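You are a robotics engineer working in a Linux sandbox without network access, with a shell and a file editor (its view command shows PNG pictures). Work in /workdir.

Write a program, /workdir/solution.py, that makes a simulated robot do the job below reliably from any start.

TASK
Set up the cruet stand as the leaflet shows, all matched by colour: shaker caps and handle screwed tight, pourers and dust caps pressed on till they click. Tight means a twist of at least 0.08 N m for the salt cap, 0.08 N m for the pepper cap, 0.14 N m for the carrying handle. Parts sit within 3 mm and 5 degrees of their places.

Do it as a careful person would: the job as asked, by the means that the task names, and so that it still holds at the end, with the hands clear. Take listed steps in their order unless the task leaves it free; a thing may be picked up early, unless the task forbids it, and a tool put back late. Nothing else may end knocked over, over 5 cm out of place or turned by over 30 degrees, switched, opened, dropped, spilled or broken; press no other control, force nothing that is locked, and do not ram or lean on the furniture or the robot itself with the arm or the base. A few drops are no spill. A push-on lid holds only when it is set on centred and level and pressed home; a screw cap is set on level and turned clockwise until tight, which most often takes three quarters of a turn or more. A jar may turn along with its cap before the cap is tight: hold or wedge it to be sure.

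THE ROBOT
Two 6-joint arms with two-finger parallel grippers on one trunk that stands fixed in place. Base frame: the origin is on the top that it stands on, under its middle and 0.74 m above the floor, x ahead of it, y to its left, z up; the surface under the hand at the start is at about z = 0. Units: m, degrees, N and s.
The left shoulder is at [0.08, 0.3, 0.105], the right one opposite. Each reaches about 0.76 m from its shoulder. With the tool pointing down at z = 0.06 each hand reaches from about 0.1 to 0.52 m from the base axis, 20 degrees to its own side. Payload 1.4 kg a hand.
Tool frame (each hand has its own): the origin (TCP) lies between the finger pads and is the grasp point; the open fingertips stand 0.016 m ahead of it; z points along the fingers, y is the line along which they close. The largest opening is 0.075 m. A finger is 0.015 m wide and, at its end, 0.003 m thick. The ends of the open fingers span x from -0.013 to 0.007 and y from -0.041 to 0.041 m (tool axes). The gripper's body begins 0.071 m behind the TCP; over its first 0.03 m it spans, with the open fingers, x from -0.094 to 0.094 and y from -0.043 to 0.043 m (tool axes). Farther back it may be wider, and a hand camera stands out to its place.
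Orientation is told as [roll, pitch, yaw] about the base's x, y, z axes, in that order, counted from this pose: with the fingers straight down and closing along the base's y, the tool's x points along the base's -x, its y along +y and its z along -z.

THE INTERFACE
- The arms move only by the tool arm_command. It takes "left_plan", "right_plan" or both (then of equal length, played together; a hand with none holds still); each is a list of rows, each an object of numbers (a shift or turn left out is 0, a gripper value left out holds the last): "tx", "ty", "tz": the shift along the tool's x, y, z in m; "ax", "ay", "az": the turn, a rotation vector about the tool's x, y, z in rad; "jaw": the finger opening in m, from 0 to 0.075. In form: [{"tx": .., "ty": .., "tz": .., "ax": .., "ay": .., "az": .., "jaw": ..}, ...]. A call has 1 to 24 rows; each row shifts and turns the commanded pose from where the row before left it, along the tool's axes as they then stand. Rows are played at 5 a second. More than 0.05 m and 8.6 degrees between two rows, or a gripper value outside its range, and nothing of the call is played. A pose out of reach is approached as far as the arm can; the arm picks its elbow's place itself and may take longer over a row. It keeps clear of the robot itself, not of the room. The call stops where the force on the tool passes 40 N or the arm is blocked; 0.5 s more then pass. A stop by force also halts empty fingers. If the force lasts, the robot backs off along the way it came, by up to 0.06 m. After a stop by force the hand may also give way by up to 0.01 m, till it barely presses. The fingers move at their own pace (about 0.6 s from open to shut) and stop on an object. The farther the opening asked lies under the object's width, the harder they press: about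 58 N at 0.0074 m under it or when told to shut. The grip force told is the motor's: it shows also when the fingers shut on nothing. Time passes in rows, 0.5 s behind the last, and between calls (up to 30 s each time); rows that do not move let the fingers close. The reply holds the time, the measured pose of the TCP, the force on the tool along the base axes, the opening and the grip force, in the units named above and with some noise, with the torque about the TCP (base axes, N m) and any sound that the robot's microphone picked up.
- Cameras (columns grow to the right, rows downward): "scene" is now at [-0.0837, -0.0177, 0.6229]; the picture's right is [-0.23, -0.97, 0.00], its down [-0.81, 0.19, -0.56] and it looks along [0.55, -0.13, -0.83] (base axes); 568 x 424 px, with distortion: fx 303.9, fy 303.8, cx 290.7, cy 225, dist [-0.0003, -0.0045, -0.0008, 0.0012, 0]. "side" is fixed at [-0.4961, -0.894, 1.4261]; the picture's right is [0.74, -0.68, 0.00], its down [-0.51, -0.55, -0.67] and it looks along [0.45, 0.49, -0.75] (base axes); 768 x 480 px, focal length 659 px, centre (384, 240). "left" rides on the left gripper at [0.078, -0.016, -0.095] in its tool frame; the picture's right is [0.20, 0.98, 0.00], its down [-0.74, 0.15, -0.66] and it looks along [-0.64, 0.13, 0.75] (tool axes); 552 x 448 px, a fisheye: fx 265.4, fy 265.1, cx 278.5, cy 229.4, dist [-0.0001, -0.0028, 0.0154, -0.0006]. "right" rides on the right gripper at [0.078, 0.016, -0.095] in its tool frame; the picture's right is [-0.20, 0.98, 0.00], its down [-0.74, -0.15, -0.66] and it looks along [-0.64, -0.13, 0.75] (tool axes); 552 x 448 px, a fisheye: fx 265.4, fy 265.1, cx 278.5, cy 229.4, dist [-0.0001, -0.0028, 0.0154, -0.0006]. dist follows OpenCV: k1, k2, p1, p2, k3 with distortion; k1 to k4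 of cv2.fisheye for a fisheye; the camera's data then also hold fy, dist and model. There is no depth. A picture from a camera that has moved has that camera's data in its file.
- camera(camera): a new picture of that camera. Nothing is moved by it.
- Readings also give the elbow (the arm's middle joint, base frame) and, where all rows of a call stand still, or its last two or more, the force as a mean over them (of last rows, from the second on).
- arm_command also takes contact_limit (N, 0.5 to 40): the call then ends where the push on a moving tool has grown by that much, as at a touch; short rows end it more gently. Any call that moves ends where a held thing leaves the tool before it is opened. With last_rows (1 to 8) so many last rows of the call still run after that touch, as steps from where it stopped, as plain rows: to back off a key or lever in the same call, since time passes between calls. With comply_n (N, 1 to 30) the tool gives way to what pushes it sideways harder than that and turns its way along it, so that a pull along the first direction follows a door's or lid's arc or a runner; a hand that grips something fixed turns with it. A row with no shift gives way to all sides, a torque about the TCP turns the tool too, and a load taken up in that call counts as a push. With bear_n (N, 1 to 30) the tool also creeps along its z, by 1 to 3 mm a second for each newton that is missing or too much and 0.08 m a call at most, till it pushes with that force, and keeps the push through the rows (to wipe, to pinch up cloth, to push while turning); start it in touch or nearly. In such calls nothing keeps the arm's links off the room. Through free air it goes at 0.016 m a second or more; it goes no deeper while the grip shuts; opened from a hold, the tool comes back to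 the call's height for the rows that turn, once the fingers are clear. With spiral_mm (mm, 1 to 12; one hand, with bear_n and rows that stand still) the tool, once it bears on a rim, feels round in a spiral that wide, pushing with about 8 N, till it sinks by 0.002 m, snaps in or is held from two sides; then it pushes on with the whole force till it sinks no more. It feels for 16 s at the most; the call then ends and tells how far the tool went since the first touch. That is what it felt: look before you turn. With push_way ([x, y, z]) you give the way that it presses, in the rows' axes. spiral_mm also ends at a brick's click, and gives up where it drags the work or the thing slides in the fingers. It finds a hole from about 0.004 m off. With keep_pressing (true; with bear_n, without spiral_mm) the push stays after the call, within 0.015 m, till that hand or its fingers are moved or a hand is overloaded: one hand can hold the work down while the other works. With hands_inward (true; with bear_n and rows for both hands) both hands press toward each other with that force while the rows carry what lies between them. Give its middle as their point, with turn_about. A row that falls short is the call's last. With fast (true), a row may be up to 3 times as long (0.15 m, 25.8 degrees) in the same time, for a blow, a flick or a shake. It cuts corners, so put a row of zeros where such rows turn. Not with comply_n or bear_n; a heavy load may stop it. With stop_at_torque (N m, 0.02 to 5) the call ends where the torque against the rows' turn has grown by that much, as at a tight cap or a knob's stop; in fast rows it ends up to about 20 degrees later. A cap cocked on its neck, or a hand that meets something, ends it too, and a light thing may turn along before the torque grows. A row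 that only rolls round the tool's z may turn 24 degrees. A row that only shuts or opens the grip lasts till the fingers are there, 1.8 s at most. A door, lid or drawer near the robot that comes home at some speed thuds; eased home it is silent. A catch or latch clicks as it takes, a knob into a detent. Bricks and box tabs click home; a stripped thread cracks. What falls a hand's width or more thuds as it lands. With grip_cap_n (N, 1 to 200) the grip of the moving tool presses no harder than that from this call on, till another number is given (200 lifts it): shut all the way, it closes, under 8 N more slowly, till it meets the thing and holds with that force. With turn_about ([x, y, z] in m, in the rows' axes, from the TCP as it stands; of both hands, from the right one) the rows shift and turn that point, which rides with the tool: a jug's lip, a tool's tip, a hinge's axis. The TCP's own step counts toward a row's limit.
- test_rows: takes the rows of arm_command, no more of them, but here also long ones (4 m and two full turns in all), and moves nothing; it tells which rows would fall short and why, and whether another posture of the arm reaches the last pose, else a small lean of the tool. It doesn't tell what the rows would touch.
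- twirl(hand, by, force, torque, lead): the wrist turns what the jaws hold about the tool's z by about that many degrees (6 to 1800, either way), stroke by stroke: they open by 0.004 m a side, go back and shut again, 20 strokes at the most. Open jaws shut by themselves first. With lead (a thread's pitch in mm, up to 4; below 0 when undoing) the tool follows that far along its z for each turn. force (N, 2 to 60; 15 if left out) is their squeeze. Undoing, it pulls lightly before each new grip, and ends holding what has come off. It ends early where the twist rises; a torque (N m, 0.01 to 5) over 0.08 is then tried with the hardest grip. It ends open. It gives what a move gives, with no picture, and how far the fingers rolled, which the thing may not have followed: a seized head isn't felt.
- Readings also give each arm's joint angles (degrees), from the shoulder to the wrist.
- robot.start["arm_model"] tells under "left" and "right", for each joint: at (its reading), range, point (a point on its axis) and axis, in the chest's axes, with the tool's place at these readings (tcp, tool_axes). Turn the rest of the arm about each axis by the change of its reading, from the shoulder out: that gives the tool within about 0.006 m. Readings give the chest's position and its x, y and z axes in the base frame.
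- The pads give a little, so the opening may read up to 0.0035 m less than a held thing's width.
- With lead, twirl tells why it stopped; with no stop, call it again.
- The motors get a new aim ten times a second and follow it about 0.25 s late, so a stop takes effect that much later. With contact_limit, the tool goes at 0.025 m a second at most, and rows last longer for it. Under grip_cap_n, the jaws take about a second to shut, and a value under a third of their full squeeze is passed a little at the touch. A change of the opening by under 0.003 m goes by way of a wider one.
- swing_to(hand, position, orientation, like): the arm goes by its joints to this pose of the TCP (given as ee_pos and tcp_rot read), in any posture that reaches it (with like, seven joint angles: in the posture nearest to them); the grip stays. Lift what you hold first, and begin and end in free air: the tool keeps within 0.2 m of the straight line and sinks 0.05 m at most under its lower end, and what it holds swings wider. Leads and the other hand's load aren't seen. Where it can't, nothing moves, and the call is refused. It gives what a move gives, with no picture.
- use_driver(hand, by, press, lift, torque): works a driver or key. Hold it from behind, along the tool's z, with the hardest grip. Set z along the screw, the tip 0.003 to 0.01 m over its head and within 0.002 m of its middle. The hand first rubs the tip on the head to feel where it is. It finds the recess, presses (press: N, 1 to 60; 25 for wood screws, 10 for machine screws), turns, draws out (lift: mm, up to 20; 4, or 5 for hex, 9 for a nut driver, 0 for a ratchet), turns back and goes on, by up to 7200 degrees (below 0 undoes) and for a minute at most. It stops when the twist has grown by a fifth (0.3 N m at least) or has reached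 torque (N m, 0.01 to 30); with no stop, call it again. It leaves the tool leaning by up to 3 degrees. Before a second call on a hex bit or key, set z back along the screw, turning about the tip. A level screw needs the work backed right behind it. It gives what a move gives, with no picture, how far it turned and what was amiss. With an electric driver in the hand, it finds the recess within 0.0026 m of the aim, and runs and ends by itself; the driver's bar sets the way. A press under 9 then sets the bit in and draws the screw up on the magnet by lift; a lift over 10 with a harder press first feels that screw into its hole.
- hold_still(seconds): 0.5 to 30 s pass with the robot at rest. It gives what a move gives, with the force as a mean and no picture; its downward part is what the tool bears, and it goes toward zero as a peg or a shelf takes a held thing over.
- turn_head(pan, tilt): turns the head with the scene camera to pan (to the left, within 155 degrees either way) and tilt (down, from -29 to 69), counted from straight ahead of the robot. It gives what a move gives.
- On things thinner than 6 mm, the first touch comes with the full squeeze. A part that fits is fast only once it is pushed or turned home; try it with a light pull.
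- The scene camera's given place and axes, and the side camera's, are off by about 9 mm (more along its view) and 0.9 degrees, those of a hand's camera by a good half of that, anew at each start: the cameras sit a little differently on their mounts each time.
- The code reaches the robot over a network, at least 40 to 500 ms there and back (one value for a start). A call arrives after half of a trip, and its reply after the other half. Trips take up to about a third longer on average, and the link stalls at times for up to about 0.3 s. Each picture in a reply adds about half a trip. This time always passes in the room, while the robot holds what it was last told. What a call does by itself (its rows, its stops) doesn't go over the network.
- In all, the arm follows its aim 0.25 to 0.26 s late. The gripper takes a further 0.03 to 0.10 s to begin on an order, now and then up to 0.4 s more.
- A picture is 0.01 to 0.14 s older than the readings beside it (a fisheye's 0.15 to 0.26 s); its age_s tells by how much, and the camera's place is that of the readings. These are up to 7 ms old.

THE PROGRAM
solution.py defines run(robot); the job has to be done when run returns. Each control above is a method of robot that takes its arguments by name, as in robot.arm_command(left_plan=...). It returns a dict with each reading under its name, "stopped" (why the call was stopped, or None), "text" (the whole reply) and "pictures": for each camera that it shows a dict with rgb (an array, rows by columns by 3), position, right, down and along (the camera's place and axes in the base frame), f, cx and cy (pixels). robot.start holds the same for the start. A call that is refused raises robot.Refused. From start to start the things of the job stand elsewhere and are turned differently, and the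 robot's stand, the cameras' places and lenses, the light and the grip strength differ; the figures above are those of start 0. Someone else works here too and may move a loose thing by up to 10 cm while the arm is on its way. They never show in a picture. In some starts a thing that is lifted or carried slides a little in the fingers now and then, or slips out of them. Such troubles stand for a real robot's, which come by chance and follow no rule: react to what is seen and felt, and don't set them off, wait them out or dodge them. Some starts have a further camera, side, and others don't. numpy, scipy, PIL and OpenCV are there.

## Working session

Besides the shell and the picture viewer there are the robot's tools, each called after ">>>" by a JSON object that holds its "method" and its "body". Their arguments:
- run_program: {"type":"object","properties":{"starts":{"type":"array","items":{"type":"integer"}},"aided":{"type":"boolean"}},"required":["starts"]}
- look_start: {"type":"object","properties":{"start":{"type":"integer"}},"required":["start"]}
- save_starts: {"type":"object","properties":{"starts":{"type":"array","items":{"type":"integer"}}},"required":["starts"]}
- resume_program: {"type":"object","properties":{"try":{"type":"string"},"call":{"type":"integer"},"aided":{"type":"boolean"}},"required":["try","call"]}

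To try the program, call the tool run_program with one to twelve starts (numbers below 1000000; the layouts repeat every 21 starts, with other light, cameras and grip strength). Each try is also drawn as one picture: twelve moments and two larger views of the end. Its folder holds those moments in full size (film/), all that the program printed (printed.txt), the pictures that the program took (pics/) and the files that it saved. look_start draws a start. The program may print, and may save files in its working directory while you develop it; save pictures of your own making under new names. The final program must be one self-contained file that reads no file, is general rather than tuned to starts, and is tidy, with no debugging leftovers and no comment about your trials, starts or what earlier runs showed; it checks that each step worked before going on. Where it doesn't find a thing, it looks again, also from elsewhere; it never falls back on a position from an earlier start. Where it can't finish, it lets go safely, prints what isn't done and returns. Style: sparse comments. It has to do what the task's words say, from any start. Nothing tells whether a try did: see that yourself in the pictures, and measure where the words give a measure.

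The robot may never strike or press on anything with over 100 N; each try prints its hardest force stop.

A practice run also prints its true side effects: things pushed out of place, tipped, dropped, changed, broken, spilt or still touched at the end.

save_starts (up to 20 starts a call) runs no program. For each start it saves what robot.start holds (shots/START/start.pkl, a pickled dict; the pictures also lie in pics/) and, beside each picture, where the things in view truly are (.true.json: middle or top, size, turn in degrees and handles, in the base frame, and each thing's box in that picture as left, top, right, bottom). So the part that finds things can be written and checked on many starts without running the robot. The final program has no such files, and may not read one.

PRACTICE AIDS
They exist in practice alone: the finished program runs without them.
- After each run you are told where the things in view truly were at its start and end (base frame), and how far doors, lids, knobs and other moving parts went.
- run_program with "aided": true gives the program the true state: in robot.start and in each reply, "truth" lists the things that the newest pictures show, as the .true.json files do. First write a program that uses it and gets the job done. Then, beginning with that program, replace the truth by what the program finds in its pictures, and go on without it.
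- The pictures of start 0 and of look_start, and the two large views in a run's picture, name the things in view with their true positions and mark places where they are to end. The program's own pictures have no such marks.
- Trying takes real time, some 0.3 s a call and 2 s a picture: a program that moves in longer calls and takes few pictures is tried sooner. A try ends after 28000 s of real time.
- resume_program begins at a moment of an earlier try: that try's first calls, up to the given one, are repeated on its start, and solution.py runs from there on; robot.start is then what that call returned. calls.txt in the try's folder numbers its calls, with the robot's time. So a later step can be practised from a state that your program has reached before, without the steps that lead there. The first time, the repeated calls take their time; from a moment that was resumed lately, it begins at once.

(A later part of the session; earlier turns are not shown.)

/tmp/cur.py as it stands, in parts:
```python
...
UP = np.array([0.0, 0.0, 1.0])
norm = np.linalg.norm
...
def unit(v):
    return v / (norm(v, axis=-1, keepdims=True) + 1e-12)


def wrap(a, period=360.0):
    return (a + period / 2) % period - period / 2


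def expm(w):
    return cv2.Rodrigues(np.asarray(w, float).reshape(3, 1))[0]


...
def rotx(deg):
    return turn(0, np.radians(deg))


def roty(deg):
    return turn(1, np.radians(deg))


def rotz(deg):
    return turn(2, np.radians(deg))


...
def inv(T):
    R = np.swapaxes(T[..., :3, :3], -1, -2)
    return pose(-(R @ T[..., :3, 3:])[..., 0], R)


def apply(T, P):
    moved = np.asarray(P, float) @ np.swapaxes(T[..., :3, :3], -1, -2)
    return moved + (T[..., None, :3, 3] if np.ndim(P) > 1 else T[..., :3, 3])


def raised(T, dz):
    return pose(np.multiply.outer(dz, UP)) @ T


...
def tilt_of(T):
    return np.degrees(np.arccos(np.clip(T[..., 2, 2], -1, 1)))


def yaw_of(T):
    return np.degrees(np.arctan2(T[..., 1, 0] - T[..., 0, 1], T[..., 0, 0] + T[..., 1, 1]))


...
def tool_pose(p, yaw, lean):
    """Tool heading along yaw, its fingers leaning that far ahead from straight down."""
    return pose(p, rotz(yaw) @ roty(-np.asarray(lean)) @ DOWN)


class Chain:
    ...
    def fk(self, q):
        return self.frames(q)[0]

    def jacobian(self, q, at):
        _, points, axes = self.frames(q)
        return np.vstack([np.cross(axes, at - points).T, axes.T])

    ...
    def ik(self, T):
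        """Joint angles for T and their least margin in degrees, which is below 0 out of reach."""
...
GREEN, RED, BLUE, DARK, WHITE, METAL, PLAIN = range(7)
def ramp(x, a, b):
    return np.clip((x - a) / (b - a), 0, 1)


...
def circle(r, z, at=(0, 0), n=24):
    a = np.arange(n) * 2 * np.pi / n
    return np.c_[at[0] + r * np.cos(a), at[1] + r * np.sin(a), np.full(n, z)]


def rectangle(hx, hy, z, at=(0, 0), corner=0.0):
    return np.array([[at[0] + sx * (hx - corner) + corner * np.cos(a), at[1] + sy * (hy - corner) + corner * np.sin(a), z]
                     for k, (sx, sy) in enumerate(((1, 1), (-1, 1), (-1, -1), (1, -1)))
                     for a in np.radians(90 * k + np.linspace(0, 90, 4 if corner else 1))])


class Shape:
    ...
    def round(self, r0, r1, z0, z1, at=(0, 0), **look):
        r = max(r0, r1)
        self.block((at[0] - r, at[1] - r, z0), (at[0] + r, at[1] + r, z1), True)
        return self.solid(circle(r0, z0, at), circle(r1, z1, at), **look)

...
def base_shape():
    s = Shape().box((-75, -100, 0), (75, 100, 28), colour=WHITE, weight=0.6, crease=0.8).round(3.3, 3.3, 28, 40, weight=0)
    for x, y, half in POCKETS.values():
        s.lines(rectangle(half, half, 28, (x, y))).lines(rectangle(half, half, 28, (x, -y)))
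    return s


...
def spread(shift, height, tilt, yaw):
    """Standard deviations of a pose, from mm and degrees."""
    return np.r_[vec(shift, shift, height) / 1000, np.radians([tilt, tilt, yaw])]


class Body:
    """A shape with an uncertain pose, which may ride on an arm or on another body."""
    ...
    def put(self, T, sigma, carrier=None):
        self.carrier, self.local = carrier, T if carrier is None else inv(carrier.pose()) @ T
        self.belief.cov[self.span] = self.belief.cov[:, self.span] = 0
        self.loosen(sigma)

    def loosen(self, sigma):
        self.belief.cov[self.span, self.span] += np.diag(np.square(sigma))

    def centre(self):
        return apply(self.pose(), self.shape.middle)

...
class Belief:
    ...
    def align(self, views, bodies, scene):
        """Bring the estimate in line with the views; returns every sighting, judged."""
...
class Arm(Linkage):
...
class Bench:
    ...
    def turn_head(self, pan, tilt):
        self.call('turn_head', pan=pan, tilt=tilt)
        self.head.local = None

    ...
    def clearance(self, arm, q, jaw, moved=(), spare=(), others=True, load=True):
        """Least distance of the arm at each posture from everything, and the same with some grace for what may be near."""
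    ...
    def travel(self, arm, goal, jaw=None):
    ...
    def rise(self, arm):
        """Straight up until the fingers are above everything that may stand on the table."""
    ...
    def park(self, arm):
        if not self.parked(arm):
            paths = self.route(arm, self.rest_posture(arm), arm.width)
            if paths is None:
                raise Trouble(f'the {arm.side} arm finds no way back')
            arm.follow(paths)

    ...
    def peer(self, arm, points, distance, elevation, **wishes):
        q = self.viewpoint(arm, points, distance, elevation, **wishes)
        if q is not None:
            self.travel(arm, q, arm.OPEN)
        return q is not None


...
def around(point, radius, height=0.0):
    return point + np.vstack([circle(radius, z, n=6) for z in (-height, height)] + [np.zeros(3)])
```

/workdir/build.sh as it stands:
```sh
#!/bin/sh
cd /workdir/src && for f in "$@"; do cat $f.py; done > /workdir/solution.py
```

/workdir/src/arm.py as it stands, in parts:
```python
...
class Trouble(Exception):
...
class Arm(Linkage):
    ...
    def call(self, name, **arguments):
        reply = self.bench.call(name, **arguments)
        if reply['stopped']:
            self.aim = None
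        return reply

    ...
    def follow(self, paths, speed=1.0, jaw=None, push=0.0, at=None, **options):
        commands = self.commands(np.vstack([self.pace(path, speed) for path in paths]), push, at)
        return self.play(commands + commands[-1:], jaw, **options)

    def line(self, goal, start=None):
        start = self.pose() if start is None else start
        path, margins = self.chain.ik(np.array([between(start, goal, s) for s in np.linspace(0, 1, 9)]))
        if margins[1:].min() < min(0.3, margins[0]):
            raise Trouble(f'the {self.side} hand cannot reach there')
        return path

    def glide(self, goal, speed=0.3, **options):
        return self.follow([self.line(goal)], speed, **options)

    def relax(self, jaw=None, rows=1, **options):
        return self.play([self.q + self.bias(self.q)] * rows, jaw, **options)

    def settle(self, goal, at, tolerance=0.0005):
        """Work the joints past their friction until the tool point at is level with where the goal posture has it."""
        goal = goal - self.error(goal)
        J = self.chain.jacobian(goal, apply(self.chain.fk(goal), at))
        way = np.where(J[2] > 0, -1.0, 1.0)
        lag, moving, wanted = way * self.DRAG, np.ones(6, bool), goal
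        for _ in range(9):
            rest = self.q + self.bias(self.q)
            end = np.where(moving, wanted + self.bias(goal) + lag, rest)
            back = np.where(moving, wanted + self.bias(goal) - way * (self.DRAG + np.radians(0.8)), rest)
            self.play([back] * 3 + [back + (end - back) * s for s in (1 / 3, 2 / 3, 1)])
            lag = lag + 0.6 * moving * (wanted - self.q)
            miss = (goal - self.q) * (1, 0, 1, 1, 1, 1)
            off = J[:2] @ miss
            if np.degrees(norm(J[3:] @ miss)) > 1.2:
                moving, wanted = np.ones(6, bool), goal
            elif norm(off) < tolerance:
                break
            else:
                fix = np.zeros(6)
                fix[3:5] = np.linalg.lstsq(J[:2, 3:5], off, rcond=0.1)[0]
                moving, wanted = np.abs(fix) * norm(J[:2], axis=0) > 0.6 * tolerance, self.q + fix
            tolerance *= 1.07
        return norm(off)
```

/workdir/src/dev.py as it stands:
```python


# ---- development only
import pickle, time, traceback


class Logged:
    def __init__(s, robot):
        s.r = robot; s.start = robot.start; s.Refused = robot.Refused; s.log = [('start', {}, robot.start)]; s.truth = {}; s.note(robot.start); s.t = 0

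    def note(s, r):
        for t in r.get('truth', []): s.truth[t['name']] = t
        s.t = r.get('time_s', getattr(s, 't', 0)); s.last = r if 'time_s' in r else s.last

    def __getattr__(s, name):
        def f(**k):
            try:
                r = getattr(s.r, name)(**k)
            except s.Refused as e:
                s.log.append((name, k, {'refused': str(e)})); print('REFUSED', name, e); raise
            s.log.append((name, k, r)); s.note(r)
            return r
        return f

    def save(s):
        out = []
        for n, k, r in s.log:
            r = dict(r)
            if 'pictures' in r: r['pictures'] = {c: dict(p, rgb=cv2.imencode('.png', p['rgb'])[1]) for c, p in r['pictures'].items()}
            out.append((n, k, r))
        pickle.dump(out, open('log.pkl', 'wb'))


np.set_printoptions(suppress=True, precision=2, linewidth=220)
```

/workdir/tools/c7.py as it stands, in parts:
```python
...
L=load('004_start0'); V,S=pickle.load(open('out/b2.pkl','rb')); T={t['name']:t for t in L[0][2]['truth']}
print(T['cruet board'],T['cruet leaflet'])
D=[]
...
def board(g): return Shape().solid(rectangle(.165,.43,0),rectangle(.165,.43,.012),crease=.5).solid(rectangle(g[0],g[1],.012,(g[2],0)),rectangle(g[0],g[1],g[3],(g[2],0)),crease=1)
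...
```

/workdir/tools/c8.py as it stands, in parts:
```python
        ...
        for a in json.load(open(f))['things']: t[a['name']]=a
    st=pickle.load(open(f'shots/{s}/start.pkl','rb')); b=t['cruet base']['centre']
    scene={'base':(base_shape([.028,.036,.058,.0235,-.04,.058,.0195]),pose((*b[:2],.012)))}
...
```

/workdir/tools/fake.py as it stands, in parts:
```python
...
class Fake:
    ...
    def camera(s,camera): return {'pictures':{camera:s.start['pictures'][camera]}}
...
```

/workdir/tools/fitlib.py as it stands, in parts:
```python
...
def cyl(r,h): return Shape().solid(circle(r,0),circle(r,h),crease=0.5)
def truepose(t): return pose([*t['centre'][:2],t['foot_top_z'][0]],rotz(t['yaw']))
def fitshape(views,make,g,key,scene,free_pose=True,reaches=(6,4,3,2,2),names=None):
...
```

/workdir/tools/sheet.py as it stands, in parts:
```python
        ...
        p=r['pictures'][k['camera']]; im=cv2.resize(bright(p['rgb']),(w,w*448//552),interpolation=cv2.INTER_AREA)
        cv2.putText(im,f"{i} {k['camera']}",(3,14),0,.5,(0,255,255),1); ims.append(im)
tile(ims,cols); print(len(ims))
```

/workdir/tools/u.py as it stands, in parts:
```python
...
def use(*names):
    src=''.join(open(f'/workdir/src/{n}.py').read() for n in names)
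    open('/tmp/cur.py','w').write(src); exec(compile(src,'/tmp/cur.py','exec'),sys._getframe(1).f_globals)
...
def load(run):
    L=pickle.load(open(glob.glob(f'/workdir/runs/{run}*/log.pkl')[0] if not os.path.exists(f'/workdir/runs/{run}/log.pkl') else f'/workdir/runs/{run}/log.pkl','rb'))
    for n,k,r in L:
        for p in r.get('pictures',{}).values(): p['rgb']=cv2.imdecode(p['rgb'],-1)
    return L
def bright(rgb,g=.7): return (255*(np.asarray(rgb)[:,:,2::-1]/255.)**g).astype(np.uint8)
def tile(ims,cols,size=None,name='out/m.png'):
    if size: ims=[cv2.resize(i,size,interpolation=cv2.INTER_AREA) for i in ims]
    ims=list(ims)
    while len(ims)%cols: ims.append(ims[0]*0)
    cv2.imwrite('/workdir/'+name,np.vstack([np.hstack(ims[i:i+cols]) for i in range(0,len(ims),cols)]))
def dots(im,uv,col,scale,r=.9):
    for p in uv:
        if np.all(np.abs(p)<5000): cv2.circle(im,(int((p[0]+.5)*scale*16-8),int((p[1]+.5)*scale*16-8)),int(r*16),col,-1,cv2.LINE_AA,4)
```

```bash
cd /workdir; cat > src/things.py <<'E'


# ---- The parts, the ways to hold them and their seats

FINGERTIP = 0.013


class Grip:
    """The fingertips meet the part's axis at a height, leaning from it. Flats repeat with a period and square up when gripped."""

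    def __init__(self, height, lean, width, period=0, cost=0.0):
        self.height, self.lean, self.width, self.period, self.cost = height / 1000, lean, width / 1000, period, cost

    def tools(self, azimuths):
        return tool_pose(self.height * UP, np.asarray(azimuths, float), self.lean) @ pose(-FINGERTIP * UP)

    def azimuths(self):
        return np.arange(0, 360, self.period or 15)


def grips(heights, width, period=0, leans=(-45, -30, -15, 0, 10, 20, 30, 40, 50), best=10):
    return [Grip(h, lean, width, period, 0.3 * k + abs(lean - best) / 50) for k, h in enumerate(heights) for lean in leans]


KINDS = {
    'shaker': (shaker_shape, grips((28, 35), 36, 90), 1.0, 25),
    'cruet': (cruet_shape, grips((62, 72), 44, 90), 1.5, 30),
    'cap': (cap_shape, grips((6, 8), 34.8), 0.1, 20),
    'pourer': (pourer_shape, grips((16, 19), 26), 0.1, 20),
    'dust cap': (dust_cap_shape, grips((7, 10), 13.8), 0.0, 15),
    'handle': (handle_shape, grips((105, 90, 75), 7.8, 0, (60, 70, 80, 90), 70) + grips((176,), 6, 180, range(-30, 71, 10), 0), 0.8, 30)}


class Thing(Body):
    def __init__(self, belief, name, kind, colour):
        make, self.grips, self.weight, self.squeeze = KINDS[kind]
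        super().__init__(belief, make(colour), name)
        self.kind, self.colour = kind, colour
        self.symmetry = {'shaker': 90, 'cruet': 90, 'handle': 180}.get(kind, 0)
        rings = [circle(half[0], z, middle, 8) if is_round else rectangle(*half[:2], z, middle)
                 for middle, half, is_round in self.shape.blocks
                 for z in np.linspace(middle[2] - half[2], middle[2] + half[2], 2 + int(half[2] / 0.01))]
        self.skin = np.vstack(rings)


class Seat:
    """Where a part belongs on its host and how deep it goes in, in mm."""

    def __init__(self, thing, host, at, depth, force=0.0, torque=0.0):
        self.thing, self.host, self.local = thing, host, pose(np.divide(at, 1000))
        self.depth, self.force, self.torque = depth / 1000, force, torque

    def pose(self):
        return self.host.pose() @ self.local

    def miss(self):
        """Where the part is, counted from its seat."""
        return inv(self.pose()) @ self.thing.pose()
E
cat > src/plan.py <<'E'


# ---- Choosing a grasp

STANDOFF = 0.04


def backed(T, distance):
    return T @ pose(-distance * UP)


def rate(bench, arm, thing, T, grip, azimuths, jaw, lift):
    """Postures and costs for holding the thing at pose T from each azimuth; inf where that can't be done."""
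    tools = T @ grip.tools(azimuths)
    q, margins = arm.chain.ik(np.stack([tools, backed(tools, STANDOFF), raised(tools, lift)]))
    cost = np.full(len(tools), np.inf)
    ok = np.flatnonzero((margins[0] > 3) & (margins.min(0) > 2))
    if len(ok):
        there = bench.clearance(arm, q[:2, ok].reshape(-1, 6), jaw, {thing: T}, [thing], False, False)
        above = bench.clearance(arm, q[2, ok], jaw, {thing: raised(T, lift)}, [thing], False, False)
        hard, soft = [np.minimum(a.reshape(2, -1).min(0), b) for a, b in zip(there, above)]
        q = q[0]
        strain = 1.5 * ramp(margins.min(0)[ok], 10, 2) + 0.3 * np.abs(q[ok, 4]) + 0.15 * np.abs(q[ok, 5])
        cost[ok] = np.where(hard > 0.0008, strain + 4 * ramp(soft, 0.016, 0.002) ** 2, np.inf)
        return q, cost
    return q[0], cost


def opening(grip, spare):
    return min(grip.width + spare, Arm.OPEN)


def levelled(thing):
    """The thing's pose; if it is round, turned about its axis until its y axis is level."""
    T = thing.pose()
    if thing.symmetry == 0 or thing.kind == 'handle' and tilt_of(T) > 45:
        return T @ rotation(np.degrees(np.arctan2(T[2, 1], T[2, 0])))
    return T


def rotation(deg):
    return pose(R=rotz(deg))


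def plan_move(bench, thing, goal, lift, avoid=()):
    """The cheapest arm, grip and tool pose in the thing's frame by which it gets from where it is to the goal."""
    T, best = levelled(thing), None
    for arm in bench.arms:
        for grip in thing.grips:
            azimuths = grip.azimuths()
            if grip.period == 180:
                azimuths = np.add.outer(azimuths, (0, -20, 20, -35, 35)).ravel()
            picks = rate(bench, arm, thing, T, grip, azimuths, opening(grip, 0.024), 0.03)[1] + grip.cost
            picks += np.abs(wrap(azimuths, grip.period)) / 30 if grip.period else 0
            picks += 2 * sum(a is arm and g.lean == grip.lean for a, g in avoid)
            if picks.min() < (best[0] if best else np.inf):
                places = rate(bench, arm, thing, goal, grip, grip.azimuths(), opening(grip, 0.012), lift)[1]
                reach = 3 * ramp(norm(T[:2, 3] - arm.chain.foot[:2]), 0.45, 0.75)
                if picks.min() + places.min() + reach < (best[0] if best else np.inf):
                    best = picks.min() + places.min() + reach, arm, grip, inv(thing.pose()) @ T @ grip.tools(azimuths[picks.argmin()])
    return best and best[1:]
E
cat >> tools/u.py <<'E'
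import json
def truths(n):
    T={}
    for m in (n,n+21,n-21):
        for f in glob.glob(f'/workdir/shots/{m}/pics/*.true.json'):
            j=json.load(open(f))
            for x in (j if isinstance(j,list) else j['things']): T.setdefault(x['name'],x)
    return T
class Still:
    def __init__(s,n): s.start=pickle.load(open(f'/workdir/shots/{n}/start.pkl','rb'))
E
cat > src/job.py <<'E'


# ---- The job

class Job:
    def __init__(self, robot):
        self.bench = bench = Bench(robot)
        self.belief = belief = bench.belief
        self.base = base = Body(belief, base_shape(), 'base')
        steps = [[] for _ in range(5)]
        for side, spice, tint, liquid, hue in ((1, 'salt', BLUE, 'oil', GREEN), (-1, 'pepper', DARK, 'vinegar', RED)):
            shaker, cap = [Thing(belief, f'{spice} {kind}', kind, tint) for kind in ('shaker', 'cap')]
            cruet, pourer, dust_cap = [Thing(belief, f'{liquid} {kind}', kind, hue) for kind in ('cruet', 'pourer', 'dust cap')]
            steps[0].append(Seat(shaker, base, (-40, 58 * side, 8), 20))
            steps[1].append(Seat(cap, shaker, (0, 0, 57.5), 12.5, torque=0.08))
            steps[2].append(Seat(cruet, base, (36, 58 * side, 8), 20))
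            steps[3].append(Seat(pourer, cruet, (0, 0, 104), 14, force=20))
            steps[4].append(Seat(dust_cap, pourer, (0, 0, 41), 13, force=15))
        self.seats = sum(steps, []) + [Seat(Thing(belief, 'carrying handle', 'handle', METAL), base, (0, 0, 28), 12, torque=0.14)]
        bench.things = [base] + [seat.thing for seat in self.seats]
E
cat >> src/dev.py <<'E'


def true_pose(t, body):
    tilt, yaw = t.get('tilt', 0), t['yaw']
    if 'base' in t['name'] or 'board' in t['name']:
        return pose((t['centre'][0], t['centre'][1], t['foot_top_z'][0]), rotz(yaw + 90))
    R = rotz(yaw) @ (rotx(tilt) if 'handle' in t['name'] else roty(tilt))
    return pose(np.array(t['centre']) - R @ body.shape.middle, R)


def from_truth(job, truth):
    b = job.bench
    b.board.put(true_pose(truth['cruet board'], b.board), spread(8, 0.5, 0.05, 1))
    job.base.put(true_pose(truth['cruet base'], job.base), spread(1, 0.2, 0.05, 0.5), b.board)
    for s in job.seats:
        t = s.thing; T = true_pose(truth[t.name], t)
        t.put(T, spread(5, 0.2, 0.1, 5) if tilt_of(T) < 1 or tilt_of(T) > 179 else spread(5, 3, 8, 10), b.board)
E
cat > tools/p1.py <<'E'
from u import *
use('geo','vision','parts','belief','arm','bench','things','plan','job','dev')
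for n in map(int,sys.argv[1:]):
    job=Job(Still(n)); b=job.bench; b.keep_high=False; from_truth(job,truths(n)); out=[]; t0=time.time()
    for s in job.seats:
        p=plan_move(b,s.thing,s.pose(),s.depth+.015)
        out.append(f"{p[0].side[0]}{p[1].lean}/{p[1].height*1000:.0f}" if p else 'NONE')
        s.thing.put(s.pose(),np.zeros(6),s.host)
    print(n,' '.join('%-8s'%o for o in out),'%.1fs'%(time.time()-t0))
E
python tools/p1.py $(seq 0 20)
```

```text
0 l10/35   r20/35   l10/8    r10/8    l20/62   r20/62   l30/16   r20/16   l30/10   r30/10   r70/90   1.7s
1 l20/35   r30/35   l10/8    r10/8    l20/62   r20/62   l30/16   r30/16   l30/10   r30/10   r70/90   1.7s
2 l10/35   r20/35   l10/8    r10/6    l20/62   r10/62   l20/16   r20/16   l30/10   r30/10   NONE     1.9s
3 l20/35   r30/35   r10/8    r10/6    l30/62   r10/62   l40/16   r20/16   l40/10   r30/10   l90/105  1.6s
4 r10/35   r10/35   l10/8    r20/8    l20/62   r10/62   l20/16   r20/16   l30/10   r30/10   r70/90   1.8s
5 l10/35   r10/35   l10/8    r10/8    l20/62   r20/62   l30/16   r20/16   l30/10   r30/10   l80/105  1.5s
6 l20/35   r30/35   r10/8    r10/8    l30/62   r10/62   l40/16   r20/16   l40/10   r30/10   r80/105  1.6s
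7 l10/35   r20/35   l10/8    r10/8    l20/62   r20/62   l30/16   r30/16   l30/10   r30/10   l80/105  1.5s
8 l20/35   r10/35   l10/8    r10/8    l20/62   r20/62   l30/16   r20/16   l30/10   r30/10   r70/90   1.5s
9 l30/35   r20/35   l10/8    r10/8    l20/62   r20/62   l30/16   r30/16   l30/10   r30/10   r70/90   1.6s
10 l20/35   r10/35   l10/8    r10/8    l20/62   r20/62   l30/16   r30/16   l30/10   r30/10   l80/105  1.6s
11 l10/35   r10/35   l10/8    r10/6    l20/62   r20/62   l30/16   r30/16   l30/10   r30/10   r80/105  1.5s
12 l30/35   r10/35   l10/6    r10/8    l20/62   r20/62   l30/16   r30/16   l30/10   r30/10   l80/105  1.6s
13 l10/35   r30/35   NONE     r10/8    l20/62   r20/62   l30/16   r30/16   l30/10   r30/10   r70/90   1.4s
14 l10/35   r10/35   l10/6    r10/8    l20/62   r20/62   l30/16   r30/16   l30/10   r30/10   l80/105  1.6s
15 l20/35   r0/35    l20/8    r10/8    l30/62   r10/62   l40/16   r20/16   l40/10   r30/10   r70/90   1.6s
16 l20/35   r0/35    l10/8    r10/8    l20/62   r10/62   l20/16   r20/16   l30/10   r-30/10  l80/105  1.7s
17 l0/35    l20/35   l10/8    l10/6    l10/62   l40/62   l20/16   r50/16   l30/10   l30/10   l80/105  1.7s
18 l10/35   r10/35   l10/8    r10/8    l20/62   r20/62   l30/16   r30/16   l30/10   r30/10   r70/90   1.7s
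19 l20/35   r10/35   l10/8    r10/8    l20/62   r20/62   l30/16   r30/16   l30/10   r30/10   l80/105  1.7s
20 l30/35   r20/35   l10/8    r10/8    l20/62   r20/62   l30/16   r30/16   l30/10   r30/10   l80/105  1.7s
```

```bash
cd /workdir; python - <<'E'
s=open('src/plan.py').read()
s=s.replace('''def rate(bench, arm, thing, T, grip, azimuths, jaw, lift):
    """Postures and costs for holding the thing at pose T from each azimuth; inf where that can't be done."""
    tools = T @ grip.tools(azimuths)
''','''def rate(bench, arm, thing, T, holds, jaw, lift):
    """Postures and costs for holding the thing at pose T by each of the holds; inf where that can't be done."""
    tools = T @ holds
''')
s=s.replace("thing, T, grip, azimuths, opening","thing, T, grip.tools(azimuths), opening").replace("goal, grip, grip.azimuths(), opening","goal, grip.tools(grip.azimuths()), opening")
open('src/plan.py','w').write(s)
s=open('src/arm.py').read()
s=s.replace('''    def settle(self''','''    def set_jaw(self, jaw, force=200):
        self.call('arm_command', **{self.side + '_plan': [{'jaw': float(min(jaw, self.OPEN))}]}, grip_cap_n=force)

    def settle(self''')
open('src/arm.py','w').write(s)
E
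cat >> src/job.py <<'E'

    def prepare(self):
        bench = self.bench
        for arm in bench.arms:
            view = bench.view(arm)
            view.shapes = []
            self.belief.align([view], arm.fingers, [])
        for arm in bench.arms:
            bench.rise(arm)
            bench.park(arm)
        bench.turn_head(0, 60)

    def reach_for(self, arm, thing, hold, jaw):
        bench, shift = self.bench, np.zeros(3)
        bench.travel(arm, arm.chain.ik(backed(thing.pose() @ hold, STANDOFF))[0], jaw)
        bench.look(arm)
        for attempt in range(4):
            goal = pose(shift) @ thing.pose() @ hold
            arm.follow([arm.line(backed(goal, 0.015)), arm.line(goal, backed(goal, 0.015))], 0.3)
            bench.look(arm)
            miss = (inv(arm.pose()) @ thing.pose() @ hold)[:3, 3]
            trace('reach miss', miss * 1000)
            if np.all(np.abs(miss) < (0.0022, 0.004, 0.0022)):
                break
            shift += 0.7 * arm.pose()[:3, :3] @ miss

    def grab(self, arm, thing, grip):
        arm.set_jaw(0, thing.squeeze)
        trace('width', arm.width * 1000, grip.width * 1000)
        if not -0.0045 < arm.width - grip.width < 0.003:
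            raise Trouble(f'the {thing.name} is not in the fingers')
        L = inv(arm.pose()) @ thing.pose()
        contact = apply(L, (grip.height + 0.005) * UP) * (1, 0, 1)
        axis = unit(L[:3, 2] * (1, 0, 1))
        R = expm(np.cross(L[:3, 2], axis)) @ L[:3, :3]
        if grip.period:
            R = R @ rotz(wrap(np.degrees(np.arctan2(-R[1, 0], R[1, 1])), grip.period))
        thing.put(arm.pose() @ pose(contact - (grip.height + 0.005) * axis, R), np.r_[0.0015, 0.0006, 0.0015, np.radians([1, 2, 1])], arm)
        arm.load, arm.weight, arm.grip = thing, thing.weight, grip

    def pick(self, arm, thing, grip, hold):
        self.reach_for(arm, thing, hold, opening(grip, 0.024))
        self.grab(arm, thing, grip)
        arm.glide(raised(arm.pose(), 0.03))
        self.bench.look(arm)

    def release(self, arm, host, sigma):
        thing = arm.load
        arm.relax()
        thing.put(thing.pose(), sigma, host)
        arm.load = None
        arm.set_jaw(opening(arm.grip, 0.014))

    def withdraw(self, arm):
        arm.glide(backed(arm.pose(), STANDOFF), 0.5)

    def watch(self, arm, point, radius):
        other = self.bench.other(arm)
        across = point - arm.camera.pose()[:3, 3]
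        return [arm, other] if self.bench.peer(other, around(point, radius, 0.006), 0.15, 25, across=across) else [arm]

    def insert(self, arm, seat):
        bench, thing = self.bench, seat.thing
        yaws = np.arange(0, 360, 90 if thing.symmetry == 90 else 15)
        cost = rate(bench, arm, thing, seat.pose(), rotation(yaws) @ inv(thing.local), opening(arm.grip, 0.012), seat.depth + 0.015)[1]
        spin = rotation(yaws[cost.argmin()])

        def posture(height):
            return arm.chain.ik(raised(seat.pose(), height) @ spin @ inv(thing.local))[0]

        def lifted(q, dz):
            return q + np.eye(6)[1] * dz / arm.chain.jacobian(q, apply(arm.chain.fk(q), thing.local[:3, 3]))[2, 1]

        bench.travel(arm, posture(seat.depth + 0.015))
        cameras = self.watch(arm, apply(seat.pose(), seat.depth * UP), 0.012)
        thing.loosen(np.r_[0.001, 0.0002, 0.001, np.radians([0.3, 2, 0.3])])
        bench.look(*cameras)
        for attempt in range(5):
            left = arm.settle(lifted(posture(seat.depth), 0.006), thing.local[:3, 3])
            bench.look(*cameras)
            entry = arm.chain.fk(lifted(arm.posture(), seat.depth - seat.miss()[2, 3])) @ thing.local
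            miss = inv(seat.pose() @ spin) @ entry
            trace('settle left %.1f' % (left * 1000), 'entry miss', miss[:2, 3] * 1000, 'tilt %.1f yaw %.1f' % (tilt_of(miss), yaw_of(miss)), 'h %.1f' % (1000 * (seat.miss()[2, 3] - seat.depth)), seat=seat)
            if norm(miss[:2, 3]) < 0.0008:
                break
        start = arm.posture()
        inside = lifted(start, seat.depth - 0.003 - seat.miss()[2, 3])
        path = np.array([inside] + [posture(h) for h in np.linspace(seat.depth - 0.003, -0.002, 5)[1:]])
        arm.follow([np.linspace(start, inside, 3), path], 0.06)
        trace('down', seat=seat)
        bench.look(*cameras)
        trace('looked', seat=seat)
        return cameras, posture
E
cat >> src/dev.py <<'E'


DEV = {}


def trace(*a, seat=None):
    r = DEV['robot']; extra = ''
    if seat:
        m = seat.miss(); t, h = r.truth[seat.thing.name], r.truth[seat.host.name if seat.host.name != 'base' else 'cruet base']
        H = true_pose(h, seat.host); S = H @ seat.local
        d = (np.array(t['centre']) - apply(S, seat.thing.shape.middle)) * 1000
        e = (seat.thing.centre() - apply(seat.pose(), seat.thing.shape.middle)) * 1000
        extra = f"| est {e.round(1)} t{tilt_of(m):.1f} y{wrap(yaw_of(m), 90):.1f} true {d.round(1)} t{t['tilt']} y{wrap(t['yaw'] - h['yaw'], 90):.0f}"
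    print(f"[{len(r.log) - 1} {r.t:.0f}s]", *[np.round(x, 1) if isinstance(x, (np.ndarray, float)) else x for x in a], extra)


def hook():
    look = Bench.look

    def logged_look(self, *cameras):
        out = look(self, *cameras); log = DEV['robot'].log
        for k, view in enumerate(self.views[-len(cameras):]):
            log[len(log) - len(cameras) + k][2]['overlay'] = [(s.body.name, s.uv.astype(np.float32), s.support, s.filled, s.share) for s in out if s.view is view]
        return out
    Bench.look = logged_look
    for cls, names in ((Job, ('grab', 'release')), (Body, ('loosen',))):
        pass
E
cat > src/x4.py <<'E'


def run(robot):
    robot = DEV['robot'] = Logged(robot); hook()
    try:
        job = Job(robot); b = job.bench
        job.prepare()
        robot.camera(camera='scene')
        from_truth(job, robot.truth); b.keep_high = False
        b.look(None)
        for seat in job.seats[:2] + job.seats[4:6]:
            thing = seat.thing
            arm, grip, hold = plan_move(b, thing, seat.pose(), seat.depth + 0.015)
            trace('==', thing.name, arm.side, grip.lean)
            job.pick(arm, thing, grip, hold)
            cameras, posture = job.insert(arm, seat)
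            job.release(arm, seat.host, spread(1, 1, 1, 1)); job.withdraw(arm)
            b.look(*cameras); trace('released', seat=seat)
    except Exception:
        traceback.print_exc()
    robot.save()
E
./build.sh geo vision parts belief arm bench things plan job dev x4; echo ok
```

```text
ok
```

>>> {"method": "run_program", "body": {"starts": [0], "aided": true}}

```text
start 0: the program ran to its end; ended at 114 s after 81 calls; force stops 0; side effects: cr pepper is still touched; picture: runs/010_start0/film.png
truly, at the start (base frame, m): oil cruet middle [0.49, 0.109, 0.071], turned 72.0 degrees; vinegar cruet middle [0.438, -0.201, 0.071], turned 30.0 degrees; salt shaker middle [0.361, 0.124, 0.047], turned -57.0 degrees; pepper shaker middle [0.396, -0.271, 0.047], turned 63.0 degrees; oil pourer middle [0.484, 0.285, 0.039], turned -79.0 degrees; oil dust cap middle [0.313, 0.208, 0.023], turned 167.0 degrees; vinegar pourer middle [0.484, -0.353, 0.039], turned -62.0 degrees; vinegar dust cap middle [0.324, -0.286, 0.023], turned 16.0 degrees; salt cap middle [0.225, 0.16, 0.02], turned -128.0 degrees; pepper cap middle [0.244, -0.252, 0.02], turned -33.0 degrees; carrying handle middle [0.244, -0.463, 0.113], turned -2.0 degrees; cruet base middle [0.407, -0.038, 0.032], turned -90.0 degrees; cruet board middle [0.367, -0.038, 0.019], turned -90.0 degrees; red striped towel middle [0.355, 0.582, 0.019], its own corners [[0.329, 0.669, 0.013], [0.264, 0.549, 0.001], [0.342, 0.473, 0.002], [0.528, 0.622, 0.002]], 31% lying open; cruet leaflet middle [0.661, -0.004, 0.133], turned -91.0 degrees
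truly, at the end (base frame, m): oil cruet middle [0.49, 0.109, 0.071], turned 72.0 degrees; vinegar cruet middle [0.441, -0.2, 0.071], turned 35.0 degrees; salt shaker middle [0.367, 0.02, 0.057], turned 0.0 degrees; pepper shaker middle [0.428, -0.249, 0.049], turned 70.0 degrees; oil pourer middle [0.484, 0.285, 0.039], turned -79.0 degrees; oil dust cap middle [0.313, 0.208, 0.023], turned 167.0 degrees; vinegar pourer middle [0.484, -0.353, 0.039], turned -62.0 degrees; vinegar dust cap middle [0.324, -0.286, 0.023], turned 16.0 degrees; salt cap middle [0.225, 0.16, 0.02], turned -128.0 degrees; pepper cap middle [0.244, -0.252, 0.02], turned -33.0 degrees; carrying handle middle [0.244, -0.463, 0.113], turned -2.0 degrees; cruet base middle [0.407, -0.038, 0.032], turned -90.0 degrees; cruet board middle [0.367, -0.038, 0.019], turned -90.0 degrees; cruet leaflet middle [0.661, -0.004, 0.133], turned -91.0 degrees
[11 12s] == salt shaker left 10 
[15 19s] reach miss [-0.5 -0.7  3.1] 
[17 22s] reach miss [ 1.7 -0.5 -0. ] 
[18 24s] width 38.0 36.0 
[34 50s] settle left 0.6 entry miss [-2.8  0.2] tilt 0.9 yaw -0.4 h 9.9 | est [-2.1 -0.7 29.9] t0.6 y-0.4 true [-2. -1. 30.] t0 y0
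[42 61s] settle left 0.6 entry miss [-0.5  1.6] tilt 1.4 yaw -0.5 h 10.9 | est [-0.1  0.3 30.9] t1.4 y-0.4 true [ 1. -2. 31.] t1 y0
[50 72s] settle left 0.4 entry miss [ 1.  -2.1] tilt 0.7 yaw -0.3 h 4.8 | est [ 0.8 -2.4 24.8] t1.3 y-0.3 true [ 0. -2. 25.] t1 y0
[56 80s] settle left 0.6 entry miss [-1.9  0.6] tilt 0.8 yaw -0.5 h 6.9 | est [-1.7 -0.2 26.8] t0.9 y-0.5 true [ 0. -1. 27.] t0 y0
[62 87s] settle left 0.5 entry miss [-0.1 -2.1] tilt 0.3 yaw -0.5 h 7.9 | est [ 0.1 -2.4 27.9] t1.3 y-0.5 true [ 0. -3. 28.] t1 y0
[63 92s] down | est [-0.7 -1.4 16.6] t1.4 y-0.3 true [-1. -1. 17.] t0 y0
[65 92s] looked | est [-0.3 -1.  17.1] t1.4 y-0.4 true [-1. -1. 17.] t0 y0
[70 96s] released | est [-1.1 -1.7 17.5] t1.4 y-0.6 true [ 0. -0.  2.] t0 y0
[70 96s] == pepper shaker right 20 
[74 104s] reach miss [-7.8 -5.1  2.5] 
[76 106s] reach miss [2.7 1.2 2.4] 
[78 108s] reach miss [ 2.4  1.2 -0. ] 
[80 111s] reach miss [ 1.4  0.7 -1.1] 
[81 114s] width 0.0 36.0 
Traceback (most recent call last):
  File "solution.py", line 1446, in run
    job.pick(arm, thing, grip, hold)
    ~~~~~~~~^^^^^^^^^^^^^^^^^^^^^^^^
  File "solution.py", line 1303, in pick
    self.grab(arm, thing, grip)
    ~~~~~~~~~^^^^^^^^^^^^^^^^^^
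  File "solution.py", line 1291, in grab
    raise Trouble(f'the {thing.name} is not in the fingers')
<run_path>.Trouble: the pepper shaker is not in the fingers
```

```bash
cd /workdir; cat > tools/ov.py <<'E'
"""ov.py RUN cols size idx[:name[:half]] ... -> overlays"""
from u import *
L=load(sys.argv[1]); cols,size=int(sys.argv[2]),int(sys.argv[3]); ims=[]
for a in sys.argv[4:]:
    a=a.split(':'); i=int(a[0])
    while L[i][0]!='camera': i-=1
    n,k,r=L[i]; im=bright(r['pictures'][k['camera']]['rgb']); ov=r.get('overlay',[])
    c,h=np.array(im.shape[1::-1])/2,im.shape[1]/2
    if len(a)>1:
        m=[o for o in ov if a[1].replace('_',' ') in o[0]]
        if m: uv=m[0][1]; c=(uv.min(0)+uv.max(0))/2; h=float(a[2]) if len(a)>2 else max(np.ptp(uv,axis=0).max()*.7,30)
    s=size/2/h; M=np.array([[s,0,(.5-c[0]+h)*s-.5],[0,s,(.5-c[1]+h)*s-.5]]); im=cv2.warpAffine(im,M,(size,size),flags=cv2.INTER_CUBIC)
    for o in ov: dots(im,o[1]@M[:,:2].T+M[:,2],(0,255,255) if o[2]>.3 else (255,0,255),1,.8)
    if k['camera']!='scene': im=im[::-1,::-1].copy()
    cv2.putText(im,f"{i} {k['camera']}",(3,14),0,.5,(0,255,255),1); ims.append(im)
    print(i,' '.join(f"{o[0][:9]}:{o[2]:.2f}/{o[3]:.2f}" for o in ov))
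tile(ims,cols)
E
python tools/ov.py 010 3 520 11 13 61:salt_sh:110 62:salt_sh:110 69:salt_sh:110 72
```

```text
11 board:0.83/0.00 base:0.93/0.94 salt shak:0.68/0.87 pepper sh:0.65/0.82 salt cap:0.93/1.00 pepper ca:0.93/1.00 oil cruet:0.70/0.94 vinegar c:0.71/0.93 oil poure:0.60/0.89 vinegar p:0.53/0.92 oil dust :0.86/1.00 vinegar d:0.90/1.00 carrying :0.62/0.43
13 board:0.80/0.00 base:0.91/0.82 salt shak:0.56/0.61 pepper ca:0.88/1.00 oil cruet:0.72/0.94 oil poure:0.69/0.94 oil dust :0.67/1.00 vinegar d:0.91/1.00 carrying :0.63/0.61
61 base:0.71/0.34 salt shak:0.54/0.61 vinegar c:0.69/0.89 oil poure:0.74/0.90 oil dust :0.90/1.00
62 board:0.23/0.00 base:0.21/0.59 salt shak:0.13/0.20 salt cap:0.17/0.00 oil cruet:0.09/0.98 oil poure:0.50/0.72 oil dust :0.22/0.00
69 board:0.78/0.00 base:0.72/0.55 salt shak:0.17/0.26 oil cruet:0.64/0.67 vinegar c:0.50/0.54 oil poure:0.74/0.92 oil dust :0.91/1.00
72 board:0.06/0.00 base:0.12/0.11 pepper sh:0.10/0.36 salt cap:0.05/0.00 pepper ca:0.04/0.00 vinegar c:0.11/0.36 vinegar p:0.06/0.03 oil dust :0.03/0.00 vinegar d:0.05/0.00
```

View /workdir/out/m.png

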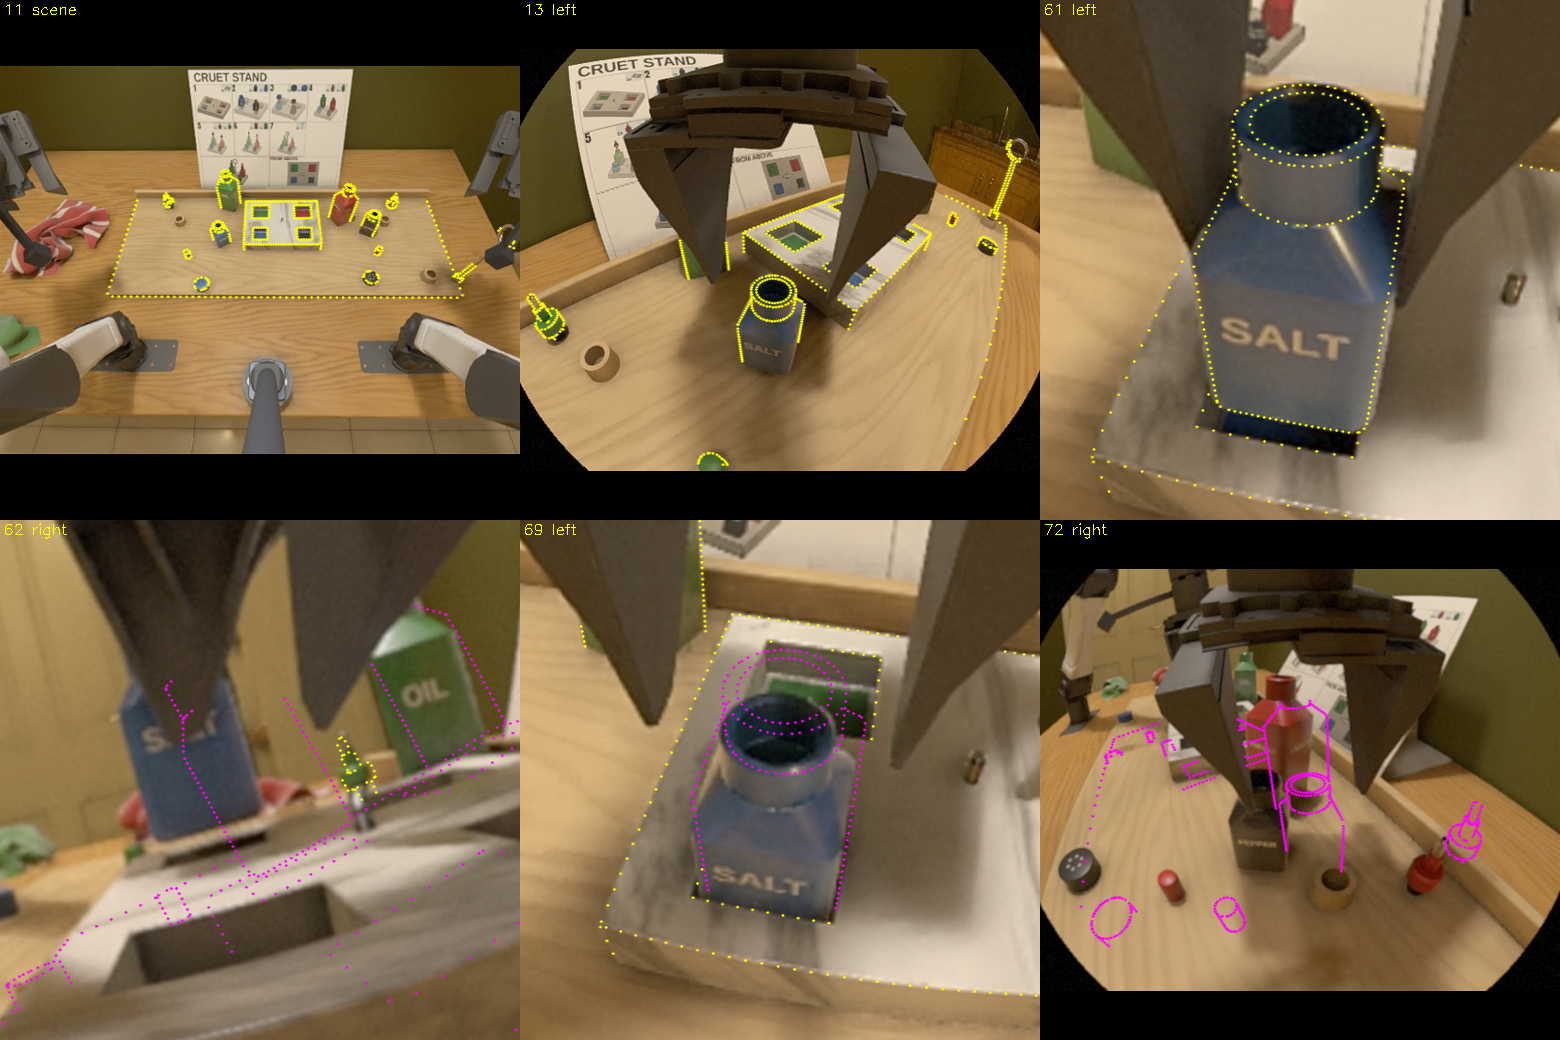

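```bash
cd /workdir
python - <<'E'
import sys; sys.path.insert(0,'/workdir/tools')
from u import *
L=load('010'); ims=[]
def crop(i,c,h):
    n,k,r=L[i]; im=bright(r['pictures'][k['camera']]['rgb'],.6)
    if c is None:
        uv=[o for o in r['overlay'] if 'salt sh' in o[0]][0][1]; c=(uv.min(0)+uv.max(0))/2
    s=640/2/h; M=np.array([[s,0,(h-c[0])*s],[0,s,(h-c[1])*s]]); ims.append(cv2.warpAffine(im,M,(640,640),flags=cv2.INTER_CUBIC)[::-1,::-1])
crop(20,None,95); crop(64,None,95); crop(65,(300,175),90); crop(69,(285,150),80)
tile(ims,2)
E
```

```text
(no output)
```

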